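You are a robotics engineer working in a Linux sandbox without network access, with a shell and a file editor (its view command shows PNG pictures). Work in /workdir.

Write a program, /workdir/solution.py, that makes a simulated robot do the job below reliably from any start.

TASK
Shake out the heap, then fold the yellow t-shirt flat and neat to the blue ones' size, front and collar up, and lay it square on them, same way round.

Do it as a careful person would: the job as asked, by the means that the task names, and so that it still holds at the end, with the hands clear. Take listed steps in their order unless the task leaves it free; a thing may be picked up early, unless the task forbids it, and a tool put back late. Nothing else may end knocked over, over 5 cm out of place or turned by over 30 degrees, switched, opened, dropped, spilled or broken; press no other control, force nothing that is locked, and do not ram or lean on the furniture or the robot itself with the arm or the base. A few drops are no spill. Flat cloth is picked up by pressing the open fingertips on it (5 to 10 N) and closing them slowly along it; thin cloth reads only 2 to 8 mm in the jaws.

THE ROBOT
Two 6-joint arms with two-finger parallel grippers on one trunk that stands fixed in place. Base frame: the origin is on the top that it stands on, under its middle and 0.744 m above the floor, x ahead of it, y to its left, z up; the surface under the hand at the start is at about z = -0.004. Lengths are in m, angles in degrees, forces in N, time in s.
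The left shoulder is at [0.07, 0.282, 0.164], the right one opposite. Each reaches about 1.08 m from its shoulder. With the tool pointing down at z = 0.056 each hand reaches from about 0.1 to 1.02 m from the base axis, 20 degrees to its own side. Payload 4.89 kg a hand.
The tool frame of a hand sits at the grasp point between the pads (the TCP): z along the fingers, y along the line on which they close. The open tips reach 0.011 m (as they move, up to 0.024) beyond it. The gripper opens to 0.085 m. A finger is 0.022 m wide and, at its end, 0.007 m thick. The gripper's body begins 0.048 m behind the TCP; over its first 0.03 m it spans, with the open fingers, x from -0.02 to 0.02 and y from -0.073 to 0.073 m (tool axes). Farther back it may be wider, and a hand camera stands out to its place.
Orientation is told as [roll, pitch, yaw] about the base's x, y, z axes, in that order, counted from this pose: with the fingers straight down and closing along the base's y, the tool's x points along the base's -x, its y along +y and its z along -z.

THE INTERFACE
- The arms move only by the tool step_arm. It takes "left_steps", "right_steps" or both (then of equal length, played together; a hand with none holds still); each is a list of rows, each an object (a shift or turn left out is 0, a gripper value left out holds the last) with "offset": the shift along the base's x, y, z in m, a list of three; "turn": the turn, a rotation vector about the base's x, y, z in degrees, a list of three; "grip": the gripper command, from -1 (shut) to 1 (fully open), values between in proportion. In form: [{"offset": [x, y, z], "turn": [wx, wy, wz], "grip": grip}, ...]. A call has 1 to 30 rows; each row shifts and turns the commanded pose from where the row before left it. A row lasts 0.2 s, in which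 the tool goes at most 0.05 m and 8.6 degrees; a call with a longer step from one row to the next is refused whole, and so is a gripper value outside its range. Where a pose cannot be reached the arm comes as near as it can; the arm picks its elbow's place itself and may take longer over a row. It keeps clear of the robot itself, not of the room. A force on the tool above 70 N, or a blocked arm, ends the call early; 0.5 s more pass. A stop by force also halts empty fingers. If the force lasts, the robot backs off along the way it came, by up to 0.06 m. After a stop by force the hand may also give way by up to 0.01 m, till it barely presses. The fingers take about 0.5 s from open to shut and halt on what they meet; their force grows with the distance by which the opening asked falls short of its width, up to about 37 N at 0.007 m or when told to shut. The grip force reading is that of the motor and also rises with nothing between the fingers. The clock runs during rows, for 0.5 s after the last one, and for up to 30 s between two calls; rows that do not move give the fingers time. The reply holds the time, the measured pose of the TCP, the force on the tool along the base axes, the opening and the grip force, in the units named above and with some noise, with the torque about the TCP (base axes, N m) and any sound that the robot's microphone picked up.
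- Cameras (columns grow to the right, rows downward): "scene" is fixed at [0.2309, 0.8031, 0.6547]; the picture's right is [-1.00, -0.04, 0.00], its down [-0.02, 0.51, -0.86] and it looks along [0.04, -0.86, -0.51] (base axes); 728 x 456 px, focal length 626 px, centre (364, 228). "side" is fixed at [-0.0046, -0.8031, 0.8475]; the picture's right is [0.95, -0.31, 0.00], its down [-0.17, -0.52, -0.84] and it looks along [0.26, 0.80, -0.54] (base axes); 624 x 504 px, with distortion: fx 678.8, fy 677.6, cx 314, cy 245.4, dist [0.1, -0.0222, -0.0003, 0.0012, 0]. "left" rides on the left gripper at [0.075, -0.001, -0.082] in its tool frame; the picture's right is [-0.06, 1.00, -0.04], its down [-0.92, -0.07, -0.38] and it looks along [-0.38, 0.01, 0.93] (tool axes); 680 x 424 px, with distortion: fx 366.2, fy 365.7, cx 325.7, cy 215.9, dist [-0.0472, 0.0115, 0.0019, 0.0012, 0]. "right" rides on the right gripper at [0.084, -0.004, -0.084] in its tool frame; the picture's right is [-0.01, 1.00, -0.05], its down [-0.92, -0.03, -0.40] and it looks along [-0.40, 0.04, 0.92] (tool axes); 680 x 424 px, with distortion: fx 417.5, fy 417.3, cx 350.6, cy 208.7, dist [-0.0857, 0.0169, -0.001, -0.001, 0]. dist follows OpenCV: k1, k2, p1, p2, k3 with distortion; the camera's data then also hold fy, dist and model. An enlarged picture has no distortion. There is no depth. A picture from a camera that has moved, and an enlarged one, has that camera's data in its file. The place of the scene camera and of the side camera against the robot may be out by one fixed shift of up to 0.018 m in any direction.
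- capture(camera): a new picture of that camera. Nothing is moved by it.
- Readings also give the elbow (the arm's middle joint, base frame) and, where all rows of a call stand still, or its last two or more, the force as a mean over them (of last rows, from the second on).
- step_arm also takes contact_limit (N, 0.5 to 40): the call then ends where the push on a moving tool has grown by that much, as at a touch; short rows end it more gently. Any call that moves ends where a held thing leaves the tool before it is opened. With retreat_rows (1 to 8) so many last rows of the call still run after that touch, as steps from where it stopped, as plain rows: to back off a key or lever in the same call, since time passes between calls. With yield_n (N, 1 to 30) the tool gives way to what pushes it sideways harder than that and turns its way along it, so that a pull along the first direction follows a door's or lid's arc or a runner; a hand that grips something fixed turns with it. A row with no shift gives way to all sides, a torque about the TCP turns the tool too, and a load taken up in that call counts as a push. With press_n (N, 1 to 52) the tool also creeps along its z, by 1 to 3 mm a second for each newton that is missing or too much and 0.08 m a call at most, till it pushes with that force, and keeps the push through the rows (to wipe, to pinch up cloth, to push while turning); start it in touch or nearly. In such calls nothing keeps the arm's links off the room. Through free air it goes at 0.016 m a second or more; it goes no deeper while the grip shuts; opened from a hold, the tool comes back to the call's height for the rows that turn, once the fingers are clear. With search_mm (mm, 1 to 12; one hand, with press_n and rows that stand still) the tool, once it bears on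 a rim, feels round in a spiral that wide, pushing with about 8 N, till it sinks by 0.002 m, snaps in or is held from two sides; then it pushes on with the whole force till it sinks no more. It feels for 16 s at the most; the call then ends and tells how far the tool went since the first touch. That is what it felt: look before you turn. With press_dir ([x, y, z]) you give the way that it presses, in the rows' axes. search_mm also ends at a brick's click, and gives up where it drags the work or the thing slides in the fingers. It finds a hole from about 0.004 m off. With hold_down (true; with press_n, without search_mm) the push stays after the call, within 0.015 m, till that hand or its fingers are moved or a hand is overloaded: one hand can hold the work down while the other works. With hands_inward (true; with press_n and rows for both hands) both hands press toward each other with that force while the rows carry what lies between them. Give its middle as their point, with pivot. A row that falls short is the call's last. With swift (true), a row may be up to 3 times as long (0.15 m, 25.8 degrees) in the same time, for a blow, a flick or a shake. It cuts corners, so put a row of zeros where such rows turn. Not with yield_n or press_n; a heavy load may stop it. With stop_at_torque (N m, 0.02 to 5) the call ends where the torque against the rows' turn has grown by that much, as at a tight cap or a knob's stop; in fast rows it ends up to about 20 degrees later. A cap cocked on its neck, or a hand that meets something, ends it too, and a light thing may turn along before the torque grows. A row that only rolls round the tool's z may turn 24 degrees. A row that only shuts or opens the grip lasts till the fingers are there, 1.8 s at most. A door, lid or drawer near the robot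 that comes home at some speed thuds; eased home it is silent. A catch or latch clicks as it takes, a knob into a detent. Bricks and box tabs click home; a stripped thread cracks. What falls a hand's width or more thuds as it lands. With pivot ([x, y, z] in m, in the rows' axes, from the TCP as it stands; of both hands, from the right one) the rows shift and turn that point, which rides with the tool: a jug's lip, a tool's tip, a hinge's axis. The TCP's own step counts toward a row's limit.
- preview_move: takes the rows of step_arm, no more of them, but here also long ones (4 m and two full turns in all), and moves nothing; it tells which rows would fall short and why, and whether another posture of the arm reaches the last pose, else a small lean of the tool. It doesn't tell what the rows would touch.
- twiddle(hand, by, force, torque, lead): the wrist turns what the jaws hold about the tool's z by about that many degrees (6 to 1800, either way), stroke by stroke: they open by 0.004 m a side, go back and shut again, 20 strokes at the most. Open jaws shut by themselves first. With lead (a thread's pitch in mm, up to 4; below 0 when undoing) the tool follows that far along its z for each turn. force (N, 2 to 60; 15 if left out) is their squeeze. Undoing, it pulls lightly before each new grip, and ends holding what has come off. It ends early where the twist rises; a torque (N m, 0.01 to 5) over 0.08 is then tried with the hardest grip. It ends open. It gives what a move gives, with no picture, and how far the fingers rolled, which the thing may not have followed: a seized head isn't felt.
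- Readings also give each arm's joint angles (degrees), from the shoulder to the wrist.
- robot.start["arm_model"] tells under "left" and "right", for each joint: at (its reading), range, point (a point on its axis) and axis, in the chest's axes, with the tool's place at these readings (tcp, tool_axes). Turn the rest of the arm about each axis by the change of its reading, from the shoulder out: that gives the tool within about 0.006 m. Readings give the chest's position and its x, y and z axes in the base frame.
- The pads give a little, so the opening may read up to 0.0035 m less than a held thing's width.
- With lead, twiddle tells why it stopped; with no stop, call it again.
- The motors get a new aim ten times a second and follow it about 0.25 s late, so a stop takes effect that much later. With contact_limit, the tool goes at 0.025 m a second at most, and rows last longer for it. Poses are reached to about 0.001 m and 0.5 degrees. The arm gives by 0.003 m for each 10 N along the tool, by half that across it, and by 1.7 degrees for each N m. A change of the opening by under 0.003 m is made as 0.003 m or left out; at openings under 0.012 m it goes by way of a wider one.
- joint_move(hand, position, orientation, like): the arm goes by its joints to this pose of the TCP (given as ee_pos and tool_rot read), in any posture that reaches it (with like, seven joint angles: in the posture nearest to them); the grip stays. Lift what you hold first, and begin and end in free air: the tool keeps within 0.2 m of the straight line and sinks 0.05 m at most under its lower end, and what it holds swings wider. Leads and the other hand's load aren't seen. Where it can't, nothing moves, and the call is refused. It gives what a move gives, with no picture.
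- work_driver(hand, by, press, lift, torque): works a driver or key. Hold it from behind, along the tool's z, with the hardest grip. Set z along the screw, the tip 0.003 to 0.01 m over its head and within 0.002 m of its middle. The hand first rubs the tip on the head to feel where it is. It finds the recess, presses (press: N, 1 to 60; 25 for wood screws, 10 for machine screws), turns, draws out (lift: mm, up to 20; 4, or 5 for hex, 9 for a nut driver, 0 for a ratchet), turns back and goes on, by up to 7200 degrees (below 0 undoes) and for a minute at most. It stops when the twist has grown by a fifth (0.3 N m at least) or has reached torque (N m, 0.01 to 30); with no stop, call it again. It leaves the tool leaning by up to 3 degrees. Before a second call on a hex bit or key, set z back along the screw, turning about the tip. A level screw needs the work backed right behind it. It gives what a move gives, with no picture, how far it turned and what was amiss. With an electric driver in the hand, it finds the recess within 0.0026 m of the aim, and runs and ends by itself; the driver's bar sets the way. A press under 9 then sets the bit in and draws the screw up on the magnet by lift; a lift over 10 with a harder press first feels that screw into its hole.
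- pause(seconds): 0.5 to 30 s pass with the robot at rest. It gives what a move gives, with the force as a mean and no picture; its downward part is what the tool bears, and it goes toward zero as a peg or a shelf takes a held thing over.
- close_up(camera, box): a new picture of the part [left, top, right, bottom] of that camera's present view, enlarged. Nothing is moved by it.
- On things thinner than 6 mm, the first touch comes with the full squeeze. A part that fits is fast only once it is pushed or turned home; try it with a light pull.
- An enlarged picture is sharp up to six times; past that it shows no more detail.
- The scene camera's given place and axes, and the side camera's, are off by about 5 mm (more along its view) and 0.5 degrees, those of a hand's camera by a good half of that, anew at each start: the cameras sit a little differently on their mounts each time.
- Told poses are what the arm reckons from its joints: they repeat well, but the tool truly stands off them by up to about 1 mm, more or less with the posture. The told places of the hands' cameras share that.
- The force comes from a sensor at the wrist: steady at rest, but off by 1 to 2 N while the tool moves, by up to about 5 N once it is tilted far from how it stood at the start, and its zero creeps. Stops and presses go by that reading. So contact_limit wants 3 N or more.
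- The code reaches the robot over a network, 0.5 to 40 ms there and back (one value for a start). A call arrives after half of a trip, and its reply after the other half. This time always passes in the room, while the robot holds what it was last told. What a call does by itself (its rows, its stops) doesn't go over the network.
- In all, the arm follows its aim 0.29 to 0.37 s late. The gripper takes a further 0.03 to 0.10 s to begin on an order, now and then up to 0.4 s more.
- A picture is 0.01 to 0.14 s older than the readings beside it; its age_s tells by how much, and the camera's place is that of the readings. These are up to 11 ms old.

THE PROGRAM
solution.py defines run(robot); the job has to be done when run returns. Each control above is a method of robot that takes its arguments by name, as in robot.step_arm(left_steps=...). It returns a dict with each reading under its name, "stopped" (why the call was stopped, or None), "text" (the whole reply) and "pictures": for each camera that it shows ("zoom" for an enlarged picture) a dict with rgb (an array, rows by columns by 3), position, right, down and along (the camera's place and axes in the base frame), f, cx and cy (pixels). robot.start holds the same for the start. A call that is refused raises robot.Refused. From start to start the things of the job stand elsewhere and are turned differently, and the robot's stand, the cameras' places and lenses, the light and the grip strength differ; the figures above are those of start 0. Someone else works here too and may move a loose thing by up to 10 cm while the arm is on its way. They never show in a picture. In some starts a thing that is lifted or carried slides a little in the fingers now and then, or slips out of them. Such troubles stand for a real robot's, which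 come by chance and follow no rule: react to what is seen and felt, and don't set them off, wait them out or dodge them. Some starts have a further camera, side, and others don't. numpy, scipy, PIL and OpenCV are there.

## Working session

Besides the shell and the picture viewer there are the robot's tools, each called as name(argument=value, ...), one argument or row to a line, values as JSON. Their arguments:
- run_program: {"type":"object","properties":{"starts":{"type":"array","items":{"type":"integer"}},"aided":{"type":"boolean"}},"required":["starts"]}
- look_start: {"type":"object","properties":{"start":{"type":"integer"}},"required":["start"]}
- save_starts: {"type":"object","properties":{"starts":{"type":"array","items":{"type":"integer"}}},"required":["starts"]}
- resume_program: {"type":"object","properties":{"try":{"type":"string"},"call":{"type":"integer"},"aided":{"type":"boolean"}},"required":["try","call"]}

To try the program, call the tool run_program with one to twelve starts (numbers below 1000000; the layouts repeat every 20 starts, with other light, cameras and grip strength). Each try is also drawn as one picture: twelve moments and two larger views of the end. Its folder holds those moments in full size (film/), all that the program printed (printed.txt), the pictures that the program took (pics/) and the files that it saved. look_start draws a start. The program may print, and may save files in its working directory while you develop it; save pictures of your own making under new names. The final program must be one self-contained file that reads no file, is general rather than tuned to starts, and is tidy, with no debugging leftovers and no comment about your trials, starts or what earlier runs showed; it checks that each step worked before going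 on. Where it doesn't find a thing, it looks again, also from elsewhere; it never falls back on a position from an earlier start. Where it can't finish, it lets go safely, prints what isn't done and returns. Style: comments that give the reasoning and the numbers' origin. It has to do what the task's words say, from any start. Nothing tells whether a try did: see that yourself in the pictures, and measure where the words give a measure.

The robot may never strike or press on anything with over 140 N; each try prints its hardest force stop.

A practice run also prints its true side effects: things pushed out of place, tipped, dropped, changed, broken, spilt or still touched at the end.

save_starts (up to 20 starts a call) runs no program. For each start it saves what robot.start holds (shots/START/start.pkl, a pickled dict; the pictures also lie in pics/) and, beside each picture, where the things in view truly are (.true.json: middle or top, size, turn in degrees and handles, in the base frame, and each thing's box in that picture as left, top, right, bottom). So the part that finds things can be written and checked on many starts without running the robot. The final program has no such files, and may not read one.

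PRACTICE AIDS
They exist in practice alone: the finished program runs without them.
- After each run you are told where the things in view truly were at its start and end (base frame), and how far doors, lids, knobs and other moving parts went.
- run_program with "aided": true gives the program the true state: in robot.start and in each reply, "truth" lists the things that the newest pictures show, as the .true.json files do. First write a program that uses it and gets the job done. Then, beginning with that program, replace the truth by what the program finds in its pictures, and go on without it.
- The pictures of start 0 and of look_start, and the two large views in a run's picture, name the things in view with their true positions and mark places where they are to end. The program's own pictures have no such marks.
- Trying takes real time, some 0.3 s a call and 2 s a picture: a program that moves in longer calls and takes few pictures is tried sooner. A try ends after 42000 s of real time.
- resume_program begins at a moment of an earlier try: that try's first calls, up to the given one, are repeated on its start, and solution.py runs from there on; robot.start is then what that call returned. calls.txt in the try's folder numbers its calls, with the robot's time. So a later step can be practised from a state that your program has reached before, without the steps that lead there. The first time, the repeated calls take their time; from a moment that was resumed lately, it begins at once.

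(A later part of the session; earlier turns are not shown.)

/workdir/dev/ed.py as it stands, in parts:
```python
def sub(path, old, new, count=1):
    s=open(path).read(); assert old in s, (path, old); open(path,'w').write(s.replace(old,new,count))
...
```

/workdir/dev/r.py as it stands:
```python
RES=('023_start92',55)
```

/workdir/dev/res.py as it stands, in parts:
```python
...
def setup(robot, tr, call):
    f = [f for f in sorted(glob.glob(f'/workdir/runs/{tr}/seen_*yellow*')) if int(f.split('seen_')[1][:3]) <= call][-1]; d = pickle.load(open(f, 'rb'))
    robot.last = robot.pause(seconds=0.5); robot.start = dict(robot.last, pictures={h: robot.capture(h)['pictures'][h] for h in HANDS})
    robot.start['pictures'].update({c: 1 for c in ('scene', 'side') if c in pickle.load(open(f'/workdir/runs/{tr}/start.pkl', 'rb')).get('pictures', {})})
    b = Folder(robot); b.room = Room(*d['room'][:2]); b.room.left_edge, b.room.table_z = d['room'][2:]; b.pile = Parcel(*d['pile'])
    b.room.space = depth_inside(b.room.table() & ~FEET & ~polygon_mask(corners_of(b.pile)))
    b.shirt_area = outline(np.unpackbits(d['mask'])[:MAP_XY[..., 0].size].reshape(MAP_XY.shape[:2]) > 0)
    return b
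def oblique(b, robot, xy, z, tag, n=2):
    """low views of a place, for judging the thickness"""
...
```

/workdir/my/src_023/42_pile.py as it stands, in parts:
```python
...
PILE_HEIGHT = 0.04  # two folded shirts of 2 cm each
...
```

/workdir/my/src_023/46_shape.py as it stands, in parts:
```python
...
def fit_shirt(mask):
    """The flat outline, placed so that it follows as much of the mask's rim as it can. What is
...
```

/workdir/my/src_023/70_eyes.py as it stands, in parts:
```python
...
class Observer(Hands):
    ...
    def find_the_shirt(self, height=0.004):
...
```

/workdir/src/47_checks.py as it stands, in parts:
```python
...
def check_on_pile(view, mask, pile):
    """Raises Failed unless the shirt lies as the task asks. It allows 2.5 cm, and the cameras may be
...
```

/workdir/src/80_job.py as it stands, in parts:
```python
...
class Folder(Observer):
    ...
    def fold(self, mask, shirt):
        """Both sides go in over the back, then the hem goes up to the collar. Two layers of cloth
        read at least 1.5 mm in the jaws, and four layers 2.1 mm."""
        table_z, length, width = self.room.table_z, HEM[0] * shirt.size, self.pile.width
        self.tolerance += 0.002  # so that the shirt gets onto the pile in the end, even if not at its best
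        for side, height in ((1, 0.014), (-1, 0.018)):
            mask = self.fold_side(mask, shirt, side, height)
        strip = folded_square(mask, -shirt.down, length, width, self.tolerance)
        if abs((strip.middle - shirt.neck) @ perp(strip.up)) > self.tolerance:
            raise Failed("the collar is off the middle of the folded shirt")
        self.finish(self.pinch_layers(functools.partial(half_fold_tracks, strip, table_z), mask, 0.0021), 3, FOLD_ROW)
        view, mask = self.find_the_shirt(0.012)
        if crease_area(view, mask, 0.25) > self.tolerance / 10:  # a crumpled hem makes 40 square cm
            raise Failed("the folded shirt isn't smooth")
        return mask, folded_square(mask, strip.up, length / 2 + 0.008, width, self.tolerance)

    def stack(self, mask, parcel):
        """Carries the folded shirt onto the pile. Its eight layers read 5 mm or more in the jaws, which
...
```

```bash
cd /workdir && cat src/60_hands.py src/65_tracks.py src/67_places.py src/70_eyes.py
```

```text
# ---------------------------------------------------------------------------- handling cloth

def backed_off(stance, hands, back, up=0.0):
    """The stance with these hands drawn back along their fingers, and raised."""
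    stance = np.array(stance)
    for i in map(HANDS.index, hands):
        stance[i, :3] += up * UP - back * tool_axes(stance[i])[:, 2]
    return stance


class Hands(Arms):
    """The moves that all steps are made of."""

    room = None

    def travel(self, goal, floor=0.16, openings=None):
        route = find_route(self.room, self.stance, goal, self.room.table_z + floor)
        # Swift rows cut corners, so each corner is given twice, which makes a row of rest.
        self.play(blend([route[0], *np.repeat(route[1:-1], 2, 0), route[-1]], TRAVEL_ROW), openings, swift=True)

    def follow(self, stances, row=PLAIN_ROW, openings=None):
        swift = {"swift": True} if row[0] > PLAIN_ROW[0] or row[1] > PLAIN_ROW[1] else {}
        self.play(blend([self.stance, *stances], row), openings, **swift)

    def holds_cloth(self, hand, thickness=0.0005):
        return thickness < self.opening(hand) < 0.018

    def pinch(self, plan, floor=0.11, thickness=0.0005):
        """The inner finger holds the cloth still while the outer one sweeps its rim up. For that
        the hand moves inward by half of what the fingers close. Tells whether each hand has caught
        that thickness of cloth; if not, they have let go again."""
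        above, at, shut = plan.stances[:3].copy()
        wide = {hand: 2 * np.linalg.norm(by_hand(shut - at)[hand][:2]) + 0.004 for hand in plan.hands}
        self.travel(above, floor, wide)
        unloaded = self.upward_forces()
        # The tips should press with 5 N at least, and the arm gives by 0.3 mm for each newton.
        for heights in ((0.022, 0.007, 0.0), [0.0], [0.0]):
            self.follow([backed_off(at, plan.hands, 0.0, up) for up in heights])
            lacking = np.clip(5 + unloaded - self.upward_forces(), 0, 5) * np.isin(HANDS, plan.hands)
            at[:, 2], shut[:, 2] = at[:, 2] - 0.0003 * lacking, shut[:, 2] - 0.0003 * lacking
            if lacking.max() < 3:
                break
        # The last squeeze drives cloth under the fingertips, so the hand eases off the table for it.
        shares, rises = np.array([0.25, 0.5, 0.75, 1.0, 1.0]), (0, 0, 0, 0.002, 0.004)
        self.play([backed_off(at + (shut - at) * share, plan.hands, 0.0, up) for share, up in zip(shares, rises)],
                  {hand: wide[hand] * (1 - shares) for hand in plan.hands})
        if all(self.holds_cloth(hand, thickness) for hand in plan.hands):
            return True
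        self.play([backed_off(shut + (at - shut) * share, plan.hands, 0.0, 0.004) for share in shares[:-1]],
                  {hand: wide[hand] * shares for hand in plan.hands})
        self.follow([above])
        return False

    def finish(self, plan, first, row, opening=RELEASE):
        """Follows the plan from this stance on, lets go, strokes the cloth flat and draws back."""
        self.follow(plan.stances[first:-2], row)
        self.follow(plan.stances[-3:], (0.025, 8.0), {hand: np.linspace(RELEASE, opening, 3) for hand in plan.hands})

    def stroke(self, track):
        """Brushes the fingertips along a track, if a hand can get there."""
        plan = plan_tracks(self.room, [track], self.stance, opening=RELEASE)
        if plan:
            self.travel(plan.stances[0], 0.09, {plan.hands[0]: RELEASE})
            self.follow(plan.stances[1:], (0.03, 8.0))

    def shake(self):
        """Jerks the hands down and up, so that what clings together falls apart."""
        top = self.stance
        low = backed_off(top, filter(self.holds_cloth, HANDS), 0.0, -0.07)
        if self.room.is_free([top, low]):
            self.play([low, top] * 3, swift=True)

    def pull_taut(self):
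        """Moves the hands apart until the cloth pulls, and gives the width at which it hangs straight."""
        def tips():
            return self.stance[:, :3] + SHUT_REACH * tool_axes(self.stance)[..., 2]

        apart = np.outer([1, -1], pose(unit(tips()[0] - tips()[1]), 0))
        way = self.stance + np.arange(1, 9)[:, None, None] * 0.005 * apart
        way = way[np.minimum.accumulate(self.room.clearance(by_hand(way))) > 0]
        self.play(way, contact_limit=3.0)
        return np.linalg.norm(tips()[0] - tips()[1]) - 0.015 * bool(self.reading["stopped"])

    def let_go(self):
        """Sets down whatever is held, right where the hands are, and draws them back from it."""
        holders = np.array([self.holds_cloth(hand) for hand in HANDS])
        for height in (0.08, 0.16, 0.3) if holders.any() else ():
            low = self.stance.copy()
            low[holders & (low[:, 2] > height), 2] = height
            if self.room.is_free([self.stance, low]):
                self.follow([low])
                break
        shut = [hand for hand in HANDS if self.opening(hand) < 0.018]
        if shut:
            self.play([self.stance], {hand: 2 * RELEASE for hand in shut})
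        down = [hand for hand, now in by_hand(self.stance).items() if now[2] < 0.1]
        if down:
            self.follow([backed_off(self.stance, down, 0.04, 0.03)])


# ---------------------------------------------------------------------------- the fingertips' tracks
# A Hold is a place on the cloth's rim, the direction out of the cloth there, how much cloth goes
# into the jaws, and how high over the table it lies.
Hold = collections.namedtuple("Hold", "rim out bite height", defaults=[0.0])
BITE = 0.028  # leaves over a centimetre between the pads even if the rim is misjudged by as much
FOLD_BITE = 0.036
BULGE = 0.008  # how far the round of a side fold stands out beyond its line


def held_point(hold):
    return hold.rim - (hold.bite - 0.002) * hold.out


def pinch_poses(hold, table_z):
    """Open with the outer finger 2 cm off the cloth, then shut. 2 mm under the top make 5 to 10 N."""
    yaw, opening, top = heading(hold.out) - 90, hold.bite + 0.02, table_z + hold.height
    return [pose(held_point(hold) + (opening / 2 - 0.002) * hold.out, top - 0.002, yaw),
            pose(held_point(hold), top - 0.001, yaw)]


def fold_track(hold, point, inward, table_z, thickness):
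    """Carries the rim in a low arc over a fold that is to run through point, and leans the
    fingers over so that the cloth in them falls the right way."""
    radius = (point - held_point(hold)) @ inward
    foot = held_point(hold) + radius * inward
    track = pinch_poses(hold, table_z)
    landing = 1 - 0.6 * thickness / radius  # the round of the fold takes up some cloth
    for ahead, up, lean in ((-0.6, 0.55, 0), (0.1, 0.75, 15), (0.7 * landing, 0.4, 35), (landing, 0, 45)):
        track.append(pose(foot + ahead * radius * inward, table_z + thickness + up * radius, track[0][3], lean * inward))
    return np.array(track + [track[-1] + pose(0.7 * hold.bite * inward, 0.003)])


def carrying_tracks(holds, table_z, ahead=None, stops=(), width=None):
    """Pinches at the holds, lifts them and carries them like a bar. On the way to the first stop it
    turns until the first hold is on the left of ahead; one hand alone turns its jaws that way.
    A stop gives the bar's middle, its height over the table, and how far the hands lean ahead."""
    points = np.array([held_point(hold) for hold in holds])
    start, offsets = points.mean(0), points - points.mean(0)
    way = [(start - 0.04 * np.mean([hold.out for hold in holds], 0), 0.15, 0.0, np.zeros(2))]
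    if stops:
        if len(holds) == 2:
            turn = wrap(heading(perp(ahead)) - heading(offsets[0]))
        else:
            turn = wrap(heading(ahead) - heading(holds[0].out), 180)
        way += [(start + share * (stops[0][0] - start), stops[0][1], share * turn, np.zeros(2)) for share in (0.33, 0.67)]
        way += [(middle, height, turn, lean * ahead) for middle, height, lean in stops]
    return np.array([pinch_poses(hold, table_z)
                     + [pose(placed(offset, middle, direction(turn)), table_z + height, heading(hold.out) - 90 + turn, lean)
                        for middle, height, turn, lean in way]
                     for hold, offset in zip(holds, offsets if width is None else unit(offsets) * width / 2)])


def laying_tracks(holds, hanging, end, ahead, table_z, width=None):
    """Lets the shirt hang free, then lays it down along a slope of 45 degrees that ends at end.
    The slope is 3 cm longer than the shirt, which draws out the end that touches first."""
    top, start = hanging + 0.05, end - (hanging + 0.03) * ahead
    stops = [(start, top, 0), ((start + end) / 2, top / 2, 15), (end, 0.012, 30), (end + 0.7 * BITE * ahead, 0.01, 30)]
    return carrying_tracks(holds, table_z, ahead, stops, width)


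def side_fold_tracks(shirt, side, width, table_z, mask=None):
    """Folds one side in by its hem and by the outermost point of its sleeve. Without a mask, the
    shirt is taken to lie just as its outline does; that serves to foresee the move."""
    out = side * perp(shirt.down)
    rims = on_shirt(shirt, np.array([HEM - [0.02, 0], CUFF]) * [1, side])
    if mask is not None:
        rim = outline(mask)
        rims = [rim_near(mask, rims[0], out), rim_near(mask, rim[rim @ out > (rim @ out).max() - 0.012].mean(0), out)]
    return [fold_track(Hold(rim, out, BITE), shirt.neck + (width / 2 - BULGE) * out, -out, table_z, 0.014) for rim in rims]


def cuff_track(shirt, side, mask, top, width=None):
    """Strokes out along a sleeve, which turns back a cuff that lies on it. The fingers rise toward
    the end, or they might drag the shirt along. The mask is that of the flat shirt; with a width,
    this side has been folded in since."""
    across = side * perp(shirt.down)
    # A cuff that has fallen onto the flat shirt points to the armpit, one that was under it to the chest.
    out = unit(across - (0.25 if width is None else 0.0) * shirt.down)
    bend = rim_near(mask, on_shirt(shirt, CUFF * [1, side]), out, 0.15)
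    points = bend + np.outer([-0.1, -0.1, -0.025, 0.035], out)
    if width is not None:
        points -= 2 * np.outer((points - shirt.neck) @ across - (width / 2 - BULGE), across)
    return [pose(xy, top + up, heading(out)) for xy, up in zip(points, (0.045, 0, 0, 0.016))]


def end_holds(parcel, out, bite, mask):
    """Holds 2 cm inside both corners of one end, the left one first, equally far from the middle."""
    ends = placed([[parcel.length / 2, side * (parcel.width / 2 - 0.021)] for side in (1, -1)], parcel.middle, out)
    rims = ends if mask is None else [rim_near(mask, end, out) for end in ends]
    return [Hold(rim, out, np.clip(bite + (rim - end) @ out, 0.02, 0.06)) for rim, end in zip(rims, ends)]


def half_fold_tracks(strip, table_z, mask=None):
    """Lays the hem a little beyond the collar. Lifting the shirt by this fold rolls the hem back by
    some 2 cm, so that it is hidden under the collar in the end."""
    line = strip.middle + 0.012 * strip.up
    return [fold_track(hold, line, strip.up, table_z, 0.022) for hold in end_holds(strip, -strip.up, BITE, mask)]


def stacking_tracks(parcel, pile, table_z, mask=None):
    """Lifts the folded shirt by its fold and lays it down the other way up. The collar and the hem
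    hang a little down the pile's side and are drawn up over its edge as the hands swing away from
    there, which keeps the shirt taut."""
    holds, ahead = end_holds(parcel, -parcel.up, FOLD_BITE, mask)[::-1], -pile.up
    hanging, edge = parcel.length - FOLD_BITE, pile.middle - parcel.length / 2 * ahead
    stops = [(edge - 0.03 * ahead, PILE_HEIGHT + hanging + 0.04, 0)]
    for angle, short, lean in ((-3, 0.015, 0), (30, 0.015, 15), (60, 0.007, 10), (85, -0.002, 0)):
        up, forward = (hanging - short) * direction(angle)
        stops.append((edge + forward * ahead, PILE_HEIGHT + up, lean))
    stops.append((stops[-1][0] + 0.7 * FOLD_BITE * ahead, PILE_HEIGHT + 0.012, 0))
    return carrying_tracks(holds, table_z, ahead, stops)


# ---------------------------------------------------------------------------- where to lay the shirt
# The free table is hardly larger than the shirt, and both hands can work close together only in
# some directions. So the shirt is always laid where the moves that follow are possible.
Place = collections.namedtuple("Place", "cost origin along")
LINE_LENGTH = 0.49  # the shirt's diagonal, less the bite: so far it hangs down from one corner
WORK_MIDDLE = np.array([0.38, 0.05])  # both hands reach there equally well
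IMPOSSIBLE = 45.0  # the cost of a move without a plan; easy ones cost under 10


def rank_places(room, stance, footprint, moves, rounds=1):
    """Good Places for a footprint, the best first. moves(origin, along) lists the tracks of the
    moves that are to follow. They are planned for the roomiest places of each direction, and in
    further rounds for places near the best ones."""
    rim = rim_points(np.array(footprint))[0][::2]
    middle, random = rim.mean(0), np.random.default_rng(0)

    def crowding(centres, turn):
        gaps = sample(room.space, centres[..., None, :] + placed(rim - middle, 0, direction(turn))).min(-1)
        return (np.maximum(0.05 - gaps, 0) / 0.02) ** 2 + 3 * np.linalg.norm(centres - WORK_MIDDLE, axis=-1)

    def cost_of(spot, bound):
        cost, along = crowding(spot[:2], spot[2]), direction(spot[2])
        for tracks in moves(placed(-middle, spot[:2], along), along):
            plan = cost < bound and plan_tracks(room, tracks, stance, limit=min(IMPOSSIBLE, bound - cost))
            cost += plan.cost if plan else IMPOSSIBLE
        return cost

    centres = MAP_XY[::20, ::20][room.space[::20, ::20] > 0.08].astype(float)
    spots = np.array([[*centre, turn] for turn in range(0, 360, 15) for centre in centres[np.argsort(crowding(centres, turn))[:2]]])
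    costs, scatter = [], np.array([0.025, 0.025, 7.0])  # about how closely the shirt can be laid
    for _ in range(rounds):
        for spot in spots[len(costs):]:
            costs.append(cost_of(spot, min(costs, default=np.inf) + 15))
        best = np.repeat(spots[np.argsort(costs)[:10]], 3, axis=0)
        spots = np.vstack([spots, best + scatter * random.normal(size=best.shape)])
    # A place is only as good as its neighbours, since the shirt may land on any of them.
    spots, costs = spots[:len(costs)], np.minimum(costs, min(costs) + IMPOSSIBLE)
    near = np.exp(-((wrap(spots[:, None] - spots) / scatter) ** 2).sum(-1))
    means = near @ costs / near.sum(1)
    return [Place(means[i], placed(-middle, spots[i, :2], direction(spots[i, 2])), direction(spots[i, 2]))
            for i in np.argsort(means) if costs[i] < costs.min() + 15]


def line_places(room, stance, pile):
    """For the shirt drawn out from one corner, which comes to lie at the origin."""
    def moves(origin, along):
        ends = [Hold(origin + 0.02 * along, along, BITE), Hold(origin - 0.46 * along, -along, BITE)]
        return [carrying_tracks(ends, room.table_z)]

    return rank_places(room, stance, [[0.06, 0], [-0.25, 0.09], [-0.52, 0.04], [-0.52, -0.04], [-0.25, -0.09]], moves)


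def spread_places(room, stance, pile):
    """For the shirt laid down by two far corners, with the origin between them. Its hem or its
    shoulders come to lie at the other side; they are taken next."""
    def moves(origin, along):
        pairs = [[(-0.31, -0.14), (-0.31, 0.14)], [(-0.3, -0.01), (-0.13, 0.21)], [(-0.13, -0.21), (-0.3, 0.01)]]
        return [carrying_tracks([Hold(rim, perp(unit(pair[1] - pair[0])), BITE) for rim in pair], room.table_z)
                for pair in placed(pairs, origin, along)]

    half = np.array([[0, 0.21], [-0.13, 0.22], [-0.32, 0.15]])
    return rank_places(room, stance, np.vstack([half, half[::-1] * [1, -1]]), moves)


def flat_places(room, stance, pile):
    """For the flat shirt that is to be taken up once more by its hem."""
    def moves(origin, along):
        return [carrying_tracks([Hold(rim, along, BITE) for rim in placed([HEM, HEM * [1, -1]], origin, along)], room.table_z)]

    return rank_places(room, stance, OUTLINE, moves)


def folding_moves(shirt, pile, table_z, mask=None):
    """The tracks of all moves from the flat shirt to the pile, as they are to be expected."""
    strip, parcel = (Parcel(shirt.neck + size / 2 * shirt.down, -shirt.down, size, pile.width)
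                     for size in shirt.size * HEM[0] * np.array([1, 0.5]))
    return [half_fold_tracks(strip, table_z), stacking_tracks(parcel, pile, table_z),
            *(side_fold_tracks(shirt, side, pile.width, table_z, mask) for side in (1, -1))]


def folding_places(room, stance, pile):
    """For the flat shirt that is to be folded and stacked from there."""
    def moves(origin, along):
        return folding_moves(Shirt(origin, along, 1.0, None, None), pile, room.table_z)

    return rank_places(room, stance, OUTLINE, moves, 4)


# ---------------------------------------------------------------------------- looking round

def hull_of(points, extra):
    """The convex polygon round these points, wider by extra all round."""
    points = cv2.convexHull(np.float32(points)) + extra * direction(np.arange(0, 360, 45))
    return cv2.convexHull(np.float32(points).reshape(-1, 2))[:, 0].astype(float)


class Observer(Hands):
    """Finds the table, the pile and the shirt with the hands' cameras."""

    def __init__(self, robot):
        super().__init__(robot)
        self.first_stance = self.stance
        self.cameras = {h: HandCamera(robot.start["pictures"][h], now) for h, now in by_hand(self.stance).items()}
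        self.pile, self.pile_moved = None, False
        self.shirt_area = None  # points that span the place where the shirt should lie now

    def look(self, points, height=0.004, extra=0.035):
        """A View of the place that these points span, or None if no camera can be brought over it."""
        hand, stance = plan_look(self.room, self.cameras, self.stance, hull_of(points, extra))
        if hand is None:
            return None
        self.travel(stance, 0.12, {hand: FULL_OPEN})
        picture = self.robot.capture(camera=hand)["pictures"][hand]
        return View(picture, hand, by_hand(self.measured()), self.room.table_z + height)

    def search(self, what, find, expected, height):
        """Looks where a thing is expected, then over the whole table, until a view shows all of it."""
        areas = [[(x, y - 0.15), (x, y + 0.15), (x + 0.3, y)] for y in (0.0, -0.35, 0.35) for x in (0.03, 0.3)]
        for area in areas if expected is None else [expected] + areas:
            found = []
            while len(found) < 3:
                view = self.look(area, height, 0.035 + 0.015 * len(found))
                mask = view and find(view)
                if mask is None:
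                    break
                area = outline(mask)
                if (sample(np.float32(grow(view.seen, -7) | grow(FEET, 20)), area) < 0.5).sum() < 8:
                    return view, mask
                found.append((view, mask))
            if found:
                return max(found, key=lambda sight: sight[1].sum())
        raise Failed(f"{what} is nowhere to be seen")

    def shirt_in(self, view):
        table = self.room.table(0.25) & view.seen
        table &= ~grow(grow(FEET, 6) & (blur(view.colours()[..., 2], 1.0) < 0.3), 3)  # bare metal isn't warm
        blue = find_blue(view, table)
        # The print on the yellow shirt has some blue too, but no patch of it is 5 cm across.
        pile = blue & (grow(grow(blue, -12), 24) | polygon_mask(corners_of(self.pile, 0.03)))
        self.pile_moved |= area_of(pile & ~polygon_mask(corners_of(self.pile, 0.04))) > 0.001
        return find_shirt(view, table & ~grow(pile, 3), self.room.grain)

    def pile_in(self, view):
        mask = filled(largest_part(find_blue(view, self.room.table(0.3) & view.seen & ~FEET)))
        return mask if area_of(mask) > 0.01 else None  # far more than the blue in the print

    def find_the_shirt(self, height=0.004):
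        view, mask = self.search("the yellow shirt", self.shirt_in, self.shirt_area, height)
        self.shirt_area = outline(mask)
        if self.pile_moved:
            self.find_the_pile()
            # As long as the shirt may hide a part of the pile, its new place isn't known for sure.
            self.pile_moved = (mask & polygon_mask(corners_of(self.pile, 0.01))).any()
        return view, mask

    def find_the_pile(self):
        expected = None if self.pile is None else corners_of(self.pile)
        self.pile = fit_pile(*self.search("the blue pile", self.pile_in, expected, PILE_HEIGHT))
        self.room.space = depth_inside(self.room.table() & ~FEET & ~polygon_mask(corners_of(self.pile)))

    def find_the_table(self):
        """The wall shows in the hands' first pictures. A look into the far left corner confirms it,
        and shows where the table ends on the left."""
        views = [View(self.cameras[hand].picture, hand, by_hand(self.first_stance), 0.0) for hand in HANDS]
        normal, distance, length = find_table_edge(views, np.arange(-50, 50, 0.5))
        if length < 0.1:  # too little of it is in sight, so only the place of the hands is known to be free
            normal, distance = direction(0.0), self.first_stance[:, 0].max() + 0.1
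        self.room = Room(normal, distance)
        corner = self.look(placed([[distance, 0.2], [distance, 0.6], [0.3, 0.6]], 0, normal), 0.0)
        views += [corner] if corner else []
        normal, distance, length = find_table_edge(views, np.arange(-50, 50, 0.5))
        if length >= 0.1:
            self.room = Room(normal, distance)
        _, distance, length = find_table_edge(views, [heading(self.room.grain)])
        if length >= 0.05:
            self.room.left_edge = max(self.room.left_edge, distance)

    def touch_the_table(self, shirt_mask):
        """Feels the table's height, at a bare spot near the shirt."""
        bare = MAP_XY[::10, ::10][np.minimum(self.room.space, -depth_inside(shirt_mask))[::10, ::10] > 0.09]
        for spot in bare[np.argsort(np.linalg.norm(bare - WORK_MIDDLE, axis=1))]:
            hand = "left" if spot[1] > 0 else "right"
            # The stand's height varies by 1 cm, so the tips go from 1.6 cm over its level to as far under it.
            way = [pose(spot, tip_reach(0.04) + z, heading(spot - BASE[hand][:2])) for z in (0.04, 0.016, -0.016)]
            stances = with_idle_hand(self.room, hand, way, self.stance)
            if stances is not None and self.room.is_free(stances[:2], MARGIN):
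                self.travel(stances[0], 0.16, {hand: 0.04})
                self.follow(stances[1:2])
                self.play(blend(stances[1:], (0.004, 1.0)), hands=[hand], contact_limit=4.0)
                if self.reading["stopped"]:
                    self.room.table_z = by_hand(self.stance)[hand][2] - tip_reach(0.04)
                    self.follow(stances[:1])
                    return
                self.follow(stances[:1])
        raise Failed("the table's top can't be felt")

    def survey(self):
        self.find_the_table()
        self.find_the_pile()
        self.touch_the_table(self.find_the_shirt()[1])
```

```bash
cd /workdir && ls dev && cat dev/build.sh dev/wrap.py dev/res.py dev/e17.py dev/r.py dev/show.sh dev/ed.py dev/proxy.py
```

```text
base0.py
base1.py
build.sh
caps.py
e1.py
e10.py
e11.py
e12.py
e13.py
e14.py
e15.py
e16.py
e17.py
e2.py
e3.py
e4.py
e5.py
e6.py
e7.py
e8.py
e9.py
ed.py
ends.py
fake.py
fit.py
foldlines.py
folds.py
hmap.py
layouts.pkl
layouts.py
lg.sh
lib.py
lib_tail.py
maps.py
mont.py
old44.py
pinches.py
proxy.py
r.py
r45.py
replay.py
res.py
seen.py
seg.py
show.sh
t1.py
t10.py
t11.py
t12.py
t13.py
t14.py
t15.py
t16.py
t17.py
t18.py
t19.py
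t2.py
t20.py
t21.py
t22.py
t23.py
t24.py
t25.py
t26.py
t27.py
t28.py
t29.py
t3.py
t30.py
t31.py
t32.py
t4.py
t5.py
t6.py
t7.py
t8.py
t9.py
vis0.py
wrap.py
cd /workdir && cat src/*.py dev/proxy.py dev/wrap.py "$@" > solution.py && python3 -c "import ast;ast.parse(open('/workdir/solution.py').read())"

# ---- development wrapper: logs and keeps what the program saw
import traceback
_run = run
def _short(x):
    if isinstance(x, np.ndarray): return np.round(x, 3).tolist() if x.size < 13 else f'<{x.shape}>'
    if isinstance(x, (float, np.floating)): return round(float(x), 3)
    if isinstance(x, (tuple, list)): return [_short(y) for y in x] if len(x) < 8 else f'<{len(x)}>'
    return x if isinstance(x, (int, str, bool, type(None), np.bool_)) else type(x).__name__
def run(robot):
    robot = Proxy(robot); G = globals(); state = {}
    def traced(owner, name, tag=False):
        f = G[name] if owner is None else getattr(owner, name)
        def g(*a, **k):
            t = time.process_time()
            if tag: robot.tag = name; robot.log('>>', name, *[_short(x) for x in a[1:] if not isinstance(x, View) and not (isinstance(x, np.ndarray) and x.size > 12)])
            try: r = f(*a, **k)
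            except Exception as e: robot.log('!!', name, repr(e)); raise
            robot.log('==', name, _short(r), f'cpu {time.process_time() - t:.1f}'); return r
        G.__setitem__(name, g) if owner is None else setattr(owner, name, g)
    for n in TRACE_F: traced(None, n)
    for n in TRACE_M: traced(Folder, n)
    for n in TRACE_T: traced(Folder, n, True)
    old = Folder.search
    def search(self, what, *a):
        v, m = old(self, what, *a); state['self'] = self
        with open(f'seen_{robot.n:03d}_{what.split()[1]}_{robot.tag}.pkl', 'wb') as f:
            pickle.dump(dict(pic=v.picture, hand=v.hand, poses=v.poses, height=self.room.table_z + a[-1], mask=np.packbits(m), truth=dict(robot.truth), stance=self.stance, pile=self.pile and tuple(self.pile),
                             room=(self.room.wall_normal, self.room.wall_distance, self.room.left_edge, self.room.table_z)), f)
        if robot.last['time_s'] - robot.start['time_s'] > SIM_LIMIT or os.path.exists('/workdir/STOP'): raise KeyboardInterrupt
        return v, m
    Folder.search = search
    for n, cams in SNAPS.items():
        def mk(f, n=n, cams=cams):
            def g(self, *a, **k):
                try: return f(self, *a, **k)
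                finally: robot.snap(n, *cams)
            return g
        setattr(Folder, n, mk(getattr(Folder, n)))
    try:
        G.get('dev_run', _run)(robot)
        if 'dev_run' not in G and 'oblique' in G: oblique(state['self'], robot, state['self'].pile.middle, 0.04, 'obl')
    except KeyboardInterrupt: robot.log('TIME LIMIT')
    except Exception: robot.log('EXC', traceback.format_exc())
    robot.log('END')
TRACE_F = ['fit_pile', 'crease_area', 'folded_square', 'check_on_pile']
TRACE_M = ['best_laying', 'pull_taut', 'ready_to_fold', 'pinch']
TRACE_T = ['draw_out', 'spread_by_ends', 'lay_flat', 'free_the_hands', 'fold', 'stack']
SNAPS = {}
SIM_LIMIT = 420

import glob
def setup(robot, tr, call):
    f = [f for f in sorted(glob.glob(f'/workdir/runs/{tr}/seen_*yellow*')) if int(f.split('seen_')[1][:3]) <= call][-1]; d = pickle.load(open(f, 'rb'))
    robot.last = robot.pause(seconds=0.5); robot.start = dict(robot.last, pictures={h: robot.capture(h)['pictures'][h] for h in HANDS})
    robot.start['pictures'].update({c: 1 for c in ('scene', 'side') if c in pickle.load(open(f'/workdir/runs/{tr}/start.pkl', 'rb')).get('pictures', {})})
    b = Folder(robot); b.room = Room(*d['room'][:2]); b.room.left_edge, b.room.table_z = d['room'][2:]; b.pile = Parcel(*d['pile'])
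    b.room.space = depth_inside(b.room.table() & ~FEET & ~polygon_mask(corners_of(b.pile)))
    b.shirt_area = outline(np.unpackbits(d['mask'])[:MAP_XY[..., 0].size].reshape(MAP_XY.shape[:2]) > 0)
    return b
def oblique(b, robot, xy, z, tag, n=2):
    """low views of a place, for judging the thickness"""
    done = []
    for a in (0, 90, 180, 270, 45, 135, 225, 315):
        for hand in HANDS[::-1]:
            if a in done or len(done) >= n: continue
            t = np.array([*xy, z]); d = direction(heading(b.pile.up) + a)
            p = b.cameras[hand].aimed(np.array([t + [*(0.24 * d), 0.17]]), t, [wrap(heading(-d))])
            if b.room.arm_clearance(hand, p)[1][0] < 0.015: continue
            st = with_idle_hand(b.room, hand, p, b.stance, 0.15)
            if st is None: continue
            b.travel(st[0], 0.16, {hand: FULL_OPEN}); robot.snap(tag, hand); done.append(a)
def dev_run(robot):
    b = setup(robot, *RES)
    v, mask = b.find_the_shirt(); shirt = fit_shirt(mask)
    for side in (1, -1):
        if not sleeve_is_out(mask, shirt, side): b.stroke(cuff_track(shirt, side, mask, b.room.table_z + 0.012))
        v, mask = b.find_the_shirt(); shirt = fit_shirt(mask)
    try:
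        b.stack(*b.fold(mask, shirt))
        check_on_pile(*b.find_the_shirt(PILE_HEIGHT + 0.015), b.pile)
    finally: oblique(b, robot, b.pile.middle, 0.04, 'obl')
RES=('023_start92',55)
cd /workdir; R=$(ls -d runs/* | tail -n 1); date; cut -c1-${W:-200} $R/log.txt | grep -v ' cap \|r swift\|r l:'
python3 dev/seen.py ${1:-4} 0.3 1.6 $R/seen_*yellow*; cp my/m.png my/m1.png
F=$(ls $R/cap_* | grep "${2:-zzz}"); if [ -n "$F" ]; then python3 dev/caps.py 4 480 $F; python3 -c "
import cv2,numpy as np
a,b=cv2.imread('my/m1.png'),cv2.imread('my/m.png'); w=max(a.shape[1],b.shape[1]); cv2.imwrite('my/m.png',np.vstack([np.pad(x,((0,0),(0,w-x.shape[1]),(0,0))) for x in (a,b)]))"; fi
def sub(path, old, new, count=1):
    s=open(path).read(); assert old in s, (path, old); open(path,'w').write(s.replace(old,new,count))
def between(path, first, last, new):
    s=open(path).read(); a=s.index(first); b=s.index(last,a+1) if last else len(s); open(path,'w').write(s[:a]+new+s[b:])

import os, pickle, time
def start_no(): return int(os.getcwd().split('start')[-1].split('_')[0])
class Proxy:
    def __init__(s, r):
        s.r = r; s.start = r.start; s.Refused = r.Refused; s.t0 = time.time(); s.n = 0; s.f = open('log.txt', 'w'); s.last = r.start; s.tag = ''
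        s.truth = {}; s.note(r.start)
        pickle.dump(r.start, open('start.pkl', 'wb'))
    def note(s, r):
        tr = r.get('truth') or []
        for t in tr:
            if 'yellow' in t['name']: s.truth['shirt'] = t
        bl = sorted([t for t in tr if 'blue' in t['name']], key=lambda t: -t['top_z'])
        if bl: s.truth['pile'] = bl[0]
    def log(s, *a): print(f'[{time.time()-s.t0:5.0f} {s.last["time_s"]:6.1f} #{s.n}]', *a, flush=True, file=s.f)
    def step_arm(s, **kw):
        r = s.last = s.r.step_arm(**kw); s.n += 1
        n = len(kw.get('left_steps') or kw.get('right_steps'))
        extra = [l for l in r['text'].split('\n') if not l.startswith(('time_s', 'left_', 'right_', 'chest', 'left joints', 'right joints'))]
        s.log(f'  {n}r', *[f'{k}={v}' for k, v in kw.items() if 'steps' not in k], *[f"{h[0]}:{r[h+'_ee_pos']} F{r[h+'_ft_force']} o{r[h+'_opening']*1000:.1f}".replace(', ', ',') for h in HANDS], *extra)
        return r
    def preview_move(s, **kw):
        s.n += 1; return s.r.preview_move(**kw)
    def pause(s, **kw):
        s.n += 1; s.last = s.r.pause(**kw); return s.last
    def capture(s, camera):
        r = s.r.capture(camera=camera); s.n += 1; s.note(r)
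        with open(f'cap_{s.n:03d}_{camera}_{s.tag}.pkl', 'wb') as f: pickle.dump({'pic': r['pictures'][camera], 'truth': r.get('truth'), 'last': {k: v for k, v in s.last.items() if k != 'pictures'}}, f)
        t = s.truth.get('shirt')
        s.log('  cap', camera, s.tag, *([t['own_corners'], t['neck'], t['lies_open'], t['top_z']] if t and r.get('truth') else []))
        return r
    def snap(s, tag, *cams):
        old, s.tag = s.tag, tag
        for c in cams or ('scene', 'side'):
            if c in s.start['pictures'] or c in HANDS or not s.start['pictures']: s.capture(c)
        s.tag = old
    def close_up(s, camera, box):
        r = s.r.close_up(camera=camera, box=box); s.n += 1
        with open(f'cap_{s.n:03d}_{camera}_zoom{s.tag}.pkl', 'wb') as f: pickle.dump({'pic': r['pictures']['zoom'], 'truth': r.get('truth'), 'last': {k: v for k, v in s.last.items() if k != 'pictures'}}, f)
        s.log('  zoom', camera, box, r['pictures']['zoom']['rgb'].shape)
        return r
```

```bash
cd /workdir && nproc && cat dev/t20.py && cat dev/lib.py | head -60 && cat dev/ends.py
```

```text
2
exec(open('/workdir/dev/lib.py').read())
from multiprocessing import Pool
cv2.setNumThreads(1)
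L=pickle.load(open('dev/layouts.pkl','rb'))
st=np.array([[0.4,0.3,0.3,0,0,0],[0.4,-0.2,0.3,0,0,0.]])
def room_of(k):
    a,dist,le,P=L[k]; P=Parcel(*P); room=Room(direction(a),dist); room.left_edge=le; room.space=depth_inside(room.table()&~FEET&~polygon_mask(corners_of(P))); return room,P
def job(k):
    room,P=room_of(k); t=time.process_time(); R=folding_places(room,st,P); out=f'{k} pile {np.round(P.middle,2)} {heading(P.up):.0f} cpu {time.process_time()-t:.0f} n {len(R)}'
    rng=np.random.default_rng(1)
    for p in R[:2]:
        c=lambda o,al:[(lambda q: round(q.cost) if q else 99)(plan_tracks(room,tr,st)) for tr in folding_moves(Shirt(o,al,1.0,None,None),P,0)]
        ok=np.mean([np.array(c(p.origin+0.012*rng.normal(size=2),direction(heading(p.along)+3*rng.normal())))<99 for _ in range(8)],0)
        out+=f' | {p.cost:.0f} {np.round(p.origin,2)} {heading(p.along):.0f} gap {sample(room.space,placed(RIM,p.origin,p.along)).min():.3f} {c(p.origin,p.along)} {np.round(ok,1)}'
    return out
if __name__=='__main__':
    with Pool(2) as p:
        for o in p.imap(job,[int(a) for a in sys.argv[1:]] or sorted(L)): print(o,flush=True)
import glob, pickle, json, sys, time, os
for _f in sorted(glob.glob('/workdir/src/*.py')):
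    exec(compile(open(_f).read(), _f, 'exec'))
sys.path.insert(0,'/workdir/dev')
from caps import grid
np.set_printoptions(precision=3, suppress=True, linewidth=200)
def pose_from(p, rpy):
    R = Rotation.from_euler('xyz', rpy, degrees=True); z = R.apply(UP)
    lean = unit(z[:2]) * math.degrees(math.acos(min(1, z[2])))
    rest = Rotation.from_rotvec([-lean[1], lean[0], 0], degrees=True).inv() * R
    return pose(p, p[2], rest.as_rotvec(degrees=True)[2], lean)
def poses_of(r): return {h: pose_from(r[h+'_ee_pos'], r[h+'_tool_rot']) for h in HANDS}
WALLS=[(-10,.709),(14,.621),(7.5,.741),(14.5,.669),(11,.629),(-2.5,.739),(-5.5,.703),(4,.729),(32,.563),(4.5,.703),(-2,.725),(9,.737),(8,.707),(-4.5,.739),(0,.663),(-8,.715),(-12.5,.663),(-10,.721),(3,.711),(-5,.651)]
import re
def start_of(f): return int(re.search(r'start(\d+)',f)[1])
def load_view(f, z=0.0):
    d=pickle.load(open(f,'rb')); hand='left' if '_left_' in f else 'right'
    return View(d['pic'],hand,poses_of(d['last']),z), d
def crop(im, box=(0.05,0.75,-0.2,0.6)):
    (c0,r0),(c1,r1)=np.round(to_cells([[box[0],box[2]],[box[1],box[3]]])).astype(int); return im[r0:r1,c0:c1]
def gray(a,lo,hi): return np.repeat((np.clip((a-lo)/(hi-lo),0,1)*255).astype(np.uint8)[...,None],3,-1)
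def table_of(f,v):
    a,dist=WALLS[start_of(f)%20]; n=direction(a)
    t=(MAP_XY@n<dist-0.012)&(MAP_XY[...,0]>-0.06)&(MAP_XY[...,1]>-0.55)&(np.linalg.norm(MAP_XY,axis=-1)>0.07)
    for h in HANDS: t&=np.abs(MAP_XY-BASE[h][:2]).max(-1)>0.108
    e=find_table_edge([v],[a+90])
    if e[2]>0.05: t&=MAP_XY@e[0]<e[1]-0.012
    return t&v.seen,perp(n)
def shirt_of(f,z=0.0):
    v,d=load_view(f,z); t,g=table_of(f,v); p=find_blue(v,t); p=grow(largest_part(p),0) if grow(p,-12).any() else p&False
    return v,d,find_shirt(v,t&~grow(p,3),g),p
def sub(path, old, new, count=1):
    s=open(path).read(); assert old in s, (path, old); open(path,'w').write(s.replace(old,new,count))
# final views of a batch: top view with pile outline + oblique views
exec(open('/workdir/dev/seen.py').read().split("if __name__")[0])
T=[]
for run in sorted(sys.argv[1:]):
    F=[f for f in sorted(glob.glob(f'{run}/seen_*yellow_stack*')) if pickle.load(open(f,'rb'))['height']>0.03]
    for f in F:
        v,m,d=load_seen(f); P=Parcel(*d['pile']); n=380; R=0.16; g=(np.arange(n)+0.5)/n*2*R-R
        xy=placed(np.stack(np.meshgrid(-g,-g,indexing='ij'),-1),P.middle,P.up)
        im=cv2.remap(v.picture['rgb'],project(v.picture,np.dstack([xy,np.full((n,n),d['height'])])).astype(np.float32),None,cv2.INTER_CUBIC)
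        A=np.array([P.up,perp(P.up)]).T; rel=lambda x:(np.asarray(x)[...,:2]-P.middle)@A
        px=lambda p: np.round((R-rel(p))/(2*R)*n)[...,::-1].astype(np.int32)
        cv2.polylines(im,[px(corners_of(P))],True,(0,0,255))
        for p in px(outline(m))[::2]: cv2.circle(im,tuple(map(int,p)),0,(255,0,0),-1)
        p=fit_parcel(m,P.up); t=d['truth'].get('shirt'); b=d['truth'].get('pile')
        pr=np.median((print_of(v,m)-p.middle-p.length/2*p.up)@A,0)
        print(f[5:27],'mid',rel(p.middle),'turn',round(wrap(heading(p.up)-heading(P.up)),1),'dsize',np.array([p.length-P.length,p.width-P.width]),'corner',np.abs((corners_of(p)-corners_of(P))@A).max().round(3),'fill',round(area_of(m)/p.length/p.width,2),'print',pr,*(['thick',round(t['top_z']-b['top_z'],3),'neck',rel(t['neck']),'hem',rel(t['own_corners'][:2])[:,0],'cen',rel(t['centre'])-rel(b['centre'])] if t and b else []))
        cv2.putText(im,f[9:27],(3,12),0,0.45,(255,255,255),1); T.append(im)
        O=sorted(glob.glob(f'{run}/cap_*obl.pkl')) if f==F[-1] else []
        if O: 
            o=[cv2.resize(pickle.load(open(x,'rb'))['pic']['rgb'][::-1,::-1][100:,20:-20],(380,190),interpolation=cv2.INTER_AREA) for x in O]; T.append(np.vstack(o))
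grid(T,4)
```

```bash
cd /workdir && ls runs | tail -30 && cat dev/seen.py dev/t30.py dev/t32.py
```

```text
015_start17
015_start2
015_start5
015_start6
015_start7
015_start9
016_start78
017_start78
018_start78
019_start78
020_start78
021_start78
022_start78
023_start80
023_start81
023_start82
023_start83
023_start84
023_start87
023_start88
023_start89
023_start92
023_start94
023_start96
023_start99
024_start92
025_start92
026_start92
027_start92
028_start92
# viewer for seen_*.pkl: COLS R SCALE files -> my/m.png
exec(open('/workdir/dev/lib.py').read())
def load_seen(f):
    d=pickle.load(open(f,'rb')); v=View(d['pic'],d['hand'],d['poses'],d['height'])
    m=np.unpackbits(d['mask'])[:MAP_XY[...,0].size].reshape(MAP_XY.shape[:2])>0
    return v,m,d
def room_of(d):
    r=Room(*d['room'][:2]); r.left_edge,r.table_z=d['room'][2:]
    if d['pile']: r.space=depth_inside(r.table()&~FEET&~polygon_mask(corners_of(Parcel(*d['pile']))))
    return r
def draw(f,R,S,fit=True,mask=None,vd=None):
    v,m,d=vd or load_seen(f)
    if mask is not None: m=mask
    o=outline(m); c=(o.min(0)+o.max(0))/2
    n=int(2*R/CELL*S); g=(np.arange(n)+0.5)/n*2*R-R
    xy=np.stack(np.meshgrid(c[0]-g,c[1]-g,indexing='ij'),-1)
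    px=project(v.picture,np.dstack([xy,np.full((n,n),d['height'])])).astype(np.float32)
    im=cv2.remap(v.picture['rgb'],px,None,cv2.INTER_CUBIC)
    P=lambda p: np.round(((c-np.asarray(p)[...,:2]+R)/(2*R)*n)[...,::-1]).astype(np.int32)
    for p in P(o)[::2]: cv2.circle(im,tuple(map(int,p)),0,(255,0,0),-1)
    txt=re.sub(r'.*runs/\d+_start|\.pkl|seen_|yellow_','',f)
    if 'yellow' in f and fit:
        s=fit_shirt(m); t2=f'a{area_of(m):.3f} m{s.matched.sum()} s{s.size:.2f} F{int(front_is_up(v,m,s))}'
        if s.matched.sum()>60:
            for p,k in zip(P(on_shirt(s,RIM)),s.matched): cv2.circle(im,tuple(map(int,p)),1,(0,255,0) if k else (0,0,0),-1)
        cv2.putText(im,t2,(3,n-5),0,0.42,(255,255,255),1)
    t=d['truth'].get('shirt')
    if t:
        for p,col in zip(t['own_corners']+[t['neck']],[(255,0,0),(255,0,255),(0,200,0),(0,255,255),(0,0,255)]): cv2.circle(im,tuple(map(int,P(p))),4,col,1)
    cv2.putText(im,txt,(3,12),0,0.42,(255,255,255),1)
    return im
if __name__=='__main__':
    grid([draw(f,float(sys.argv[2]),float(sys.argv[3])) for f in sys.argv[4:]],int(sys.argv[1]))
# edges in the frame of the first flat picture, for all later pictures of a run
exec(open('/workdir/dev/seen.py').read().split("if __name__")[0])
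run=sys.argv[1] if len(sys.argv)>1 else sorted(glob.glob('runs/*'))[-1]
F=sorted(glob.glob(f'{run}/seen_*yellow*')); D=[pickle.load(open(f,'rb')) for f in F]
M=[np.unpackbits(d['mask'])[:MAP_XY[...,0].size].reshape(MAP_XY.shape[:2])>0 for d in D]
s=fit_shirt(M[0]); ax=np.array([s.down,perp(s.down)]).T
for f,d,m in zip(F,D,M):
    p=(MAP_XY[m]-s.neck)@ax; o=''
    for side in (1,-1):
        o+=f" | "+' '.join(f"{1000*(side*p[np.abs(p[:,0]-x)<0.012,1]).max(initial=0):3.0f}" for x in (0.03,0.105,0.2,0.3,0.39))
    t=d['truth'].get('shirt')
    if t: o+=f" | neck {np.round(1000*(t['neck'][:2]-s.neck)@ax)} cuffs {np.round(1000*(np.array(t['own_corners'])[2:,:2]-s.neck)@ax).ravel()} z {1000*(t['top_z']-d['room'][3]):.0f}"
    print(f[5:26],o)
# the cuff's mark after its side's fold: depth, distance from the (mirrored) bend, height
exec(open('/workdir/dev/seen.py').read().split("if __name__")[0])
for run in sorted(sys.argv[1:]):
    F=sorted(glob.glob(f'{run}/seen_*yellow*')); D=[pickle.load(open(f,'rb')) for f in F]
    M=[np.unpackbits(d['mask'])[:MAP_XY[...,0].size].reshape(MAP_XY.shape[:2])>0 for d in D]; A=[area_of(m) for m in M]
    for i in range(1,len(F)):
        if 0.062<A[i]<0.087<A[i-1] and abs(D[i]['height']-D[i]['room'][3]-0.007)<1e-4:
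            k=max(j for j in range(i) if A[j]>0.122); s=fit_shirt(M[k]); ax=np.array([s.down,perp(s.down)]).T; w=D[i]['pile'][3]; tz=D[i]['room'][3]
            flat=(MAP_XY[M[k]]-s.neck)@ax; o=''
            c0=np.array(D[k]['truth']['shirt']['own_corners'])[2:]
            for side,j in ((1,i-1),(-1,i)):
                n=np.argmax(((c0[:,:2]-s.neck)@ax)[:,1]*side); c=np.array(D[j]['truth']['shirt']['own_corners'])[2+n]; p=(c[:2]-s.neck)@ax; reach=(side*flat[:,1]).max()
                o+=f" | reach {1000*reach:.0f} z0 {1000*(c0[n,2]-tz):2.0f} -> x {1000*p[0]:3.0f} before bend {1000*(side*p[1]-(w-0.016-reach)):3.0f} z {1000*(c[2]-tz):2.0f} top {1000*(D[j]['truth']['shirt']['top_z']-tz):2.0f}"
            print(F[i][5:26],o)
```

```bash
cd /workdir && cat > dev/e17.py <<'EOF'
def dev_run(robot):
    b = setup(robot, *RES)
    v, mask = b.find_the_shirt(); shirt = fit_shirt(mask)
    try:
        b.stack(*b.fold(mask, shirt))
        check_on_pile(*b.find_the_shirt(PILE_HEIGHT + 0.015), b.pile)
    finally: oblique(b, robot, b.pile.middle, 0.04, 'obl')
EOF
python3 - <<'EOF'
exec(open('/workdir/dev/ed.py').read())
sub('/workdir/src/80_job.py','((1, 0.014), (-1, 0.018))','((1, 0.015), (-1, 0.021))')
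EOF
sh dev/build.sh dev/res.py dev/e17.py dev/r.py; (nohup python3 dev/t20.py > my/t20.txt 2>&1 &) ; ls STOP 2>/dev/null; echo ok
```

```text
ok
```

resume_program(
  try="023_start92",
  call=55,
  aided=true,
)

```text
start 92: the program ran to its end; ended at 218 s after 49 calls; force stops 0; side effects: none; picture: runs/029_start92/film.png
truly, at the start (base frame, m): yellow t-shirt middle [0.223, -0.007, 0.026], its own corners (two of the hem, then the upper outer ends) [[0.191, -0.019, 0.004], [0.217, -0.026, -0.003], [0.283, -0.092, -0.003], [0.194, 0.092, -0.002]], the middle of its top edge [0.266, 0.011, -0.002], 21% lying open; folded blue t-shirt middle [0.441, -0.254, 0.026]; folded blue t-shirt middle [0.437, -0.246, 0.006]
truly, at the end (base frame, m): yellow t-shirt middle [0.412, -0.237, 0.048], its own corners (two of the hem, then the upper outer ends) [[0.528, -0.242, 0.047], [0.502, -0.31, 0.046], [0.442, -0.191, 0.05], [0.397, -0.297, 0.047]], the middle of its top edge [0.518, -0.263, 0.048], 25% lying open; folded blue t-shirt middle [0.441, -0.254, 0.024]; folded blue t-shirt middle [0.437, -0.246, 0.005]
```

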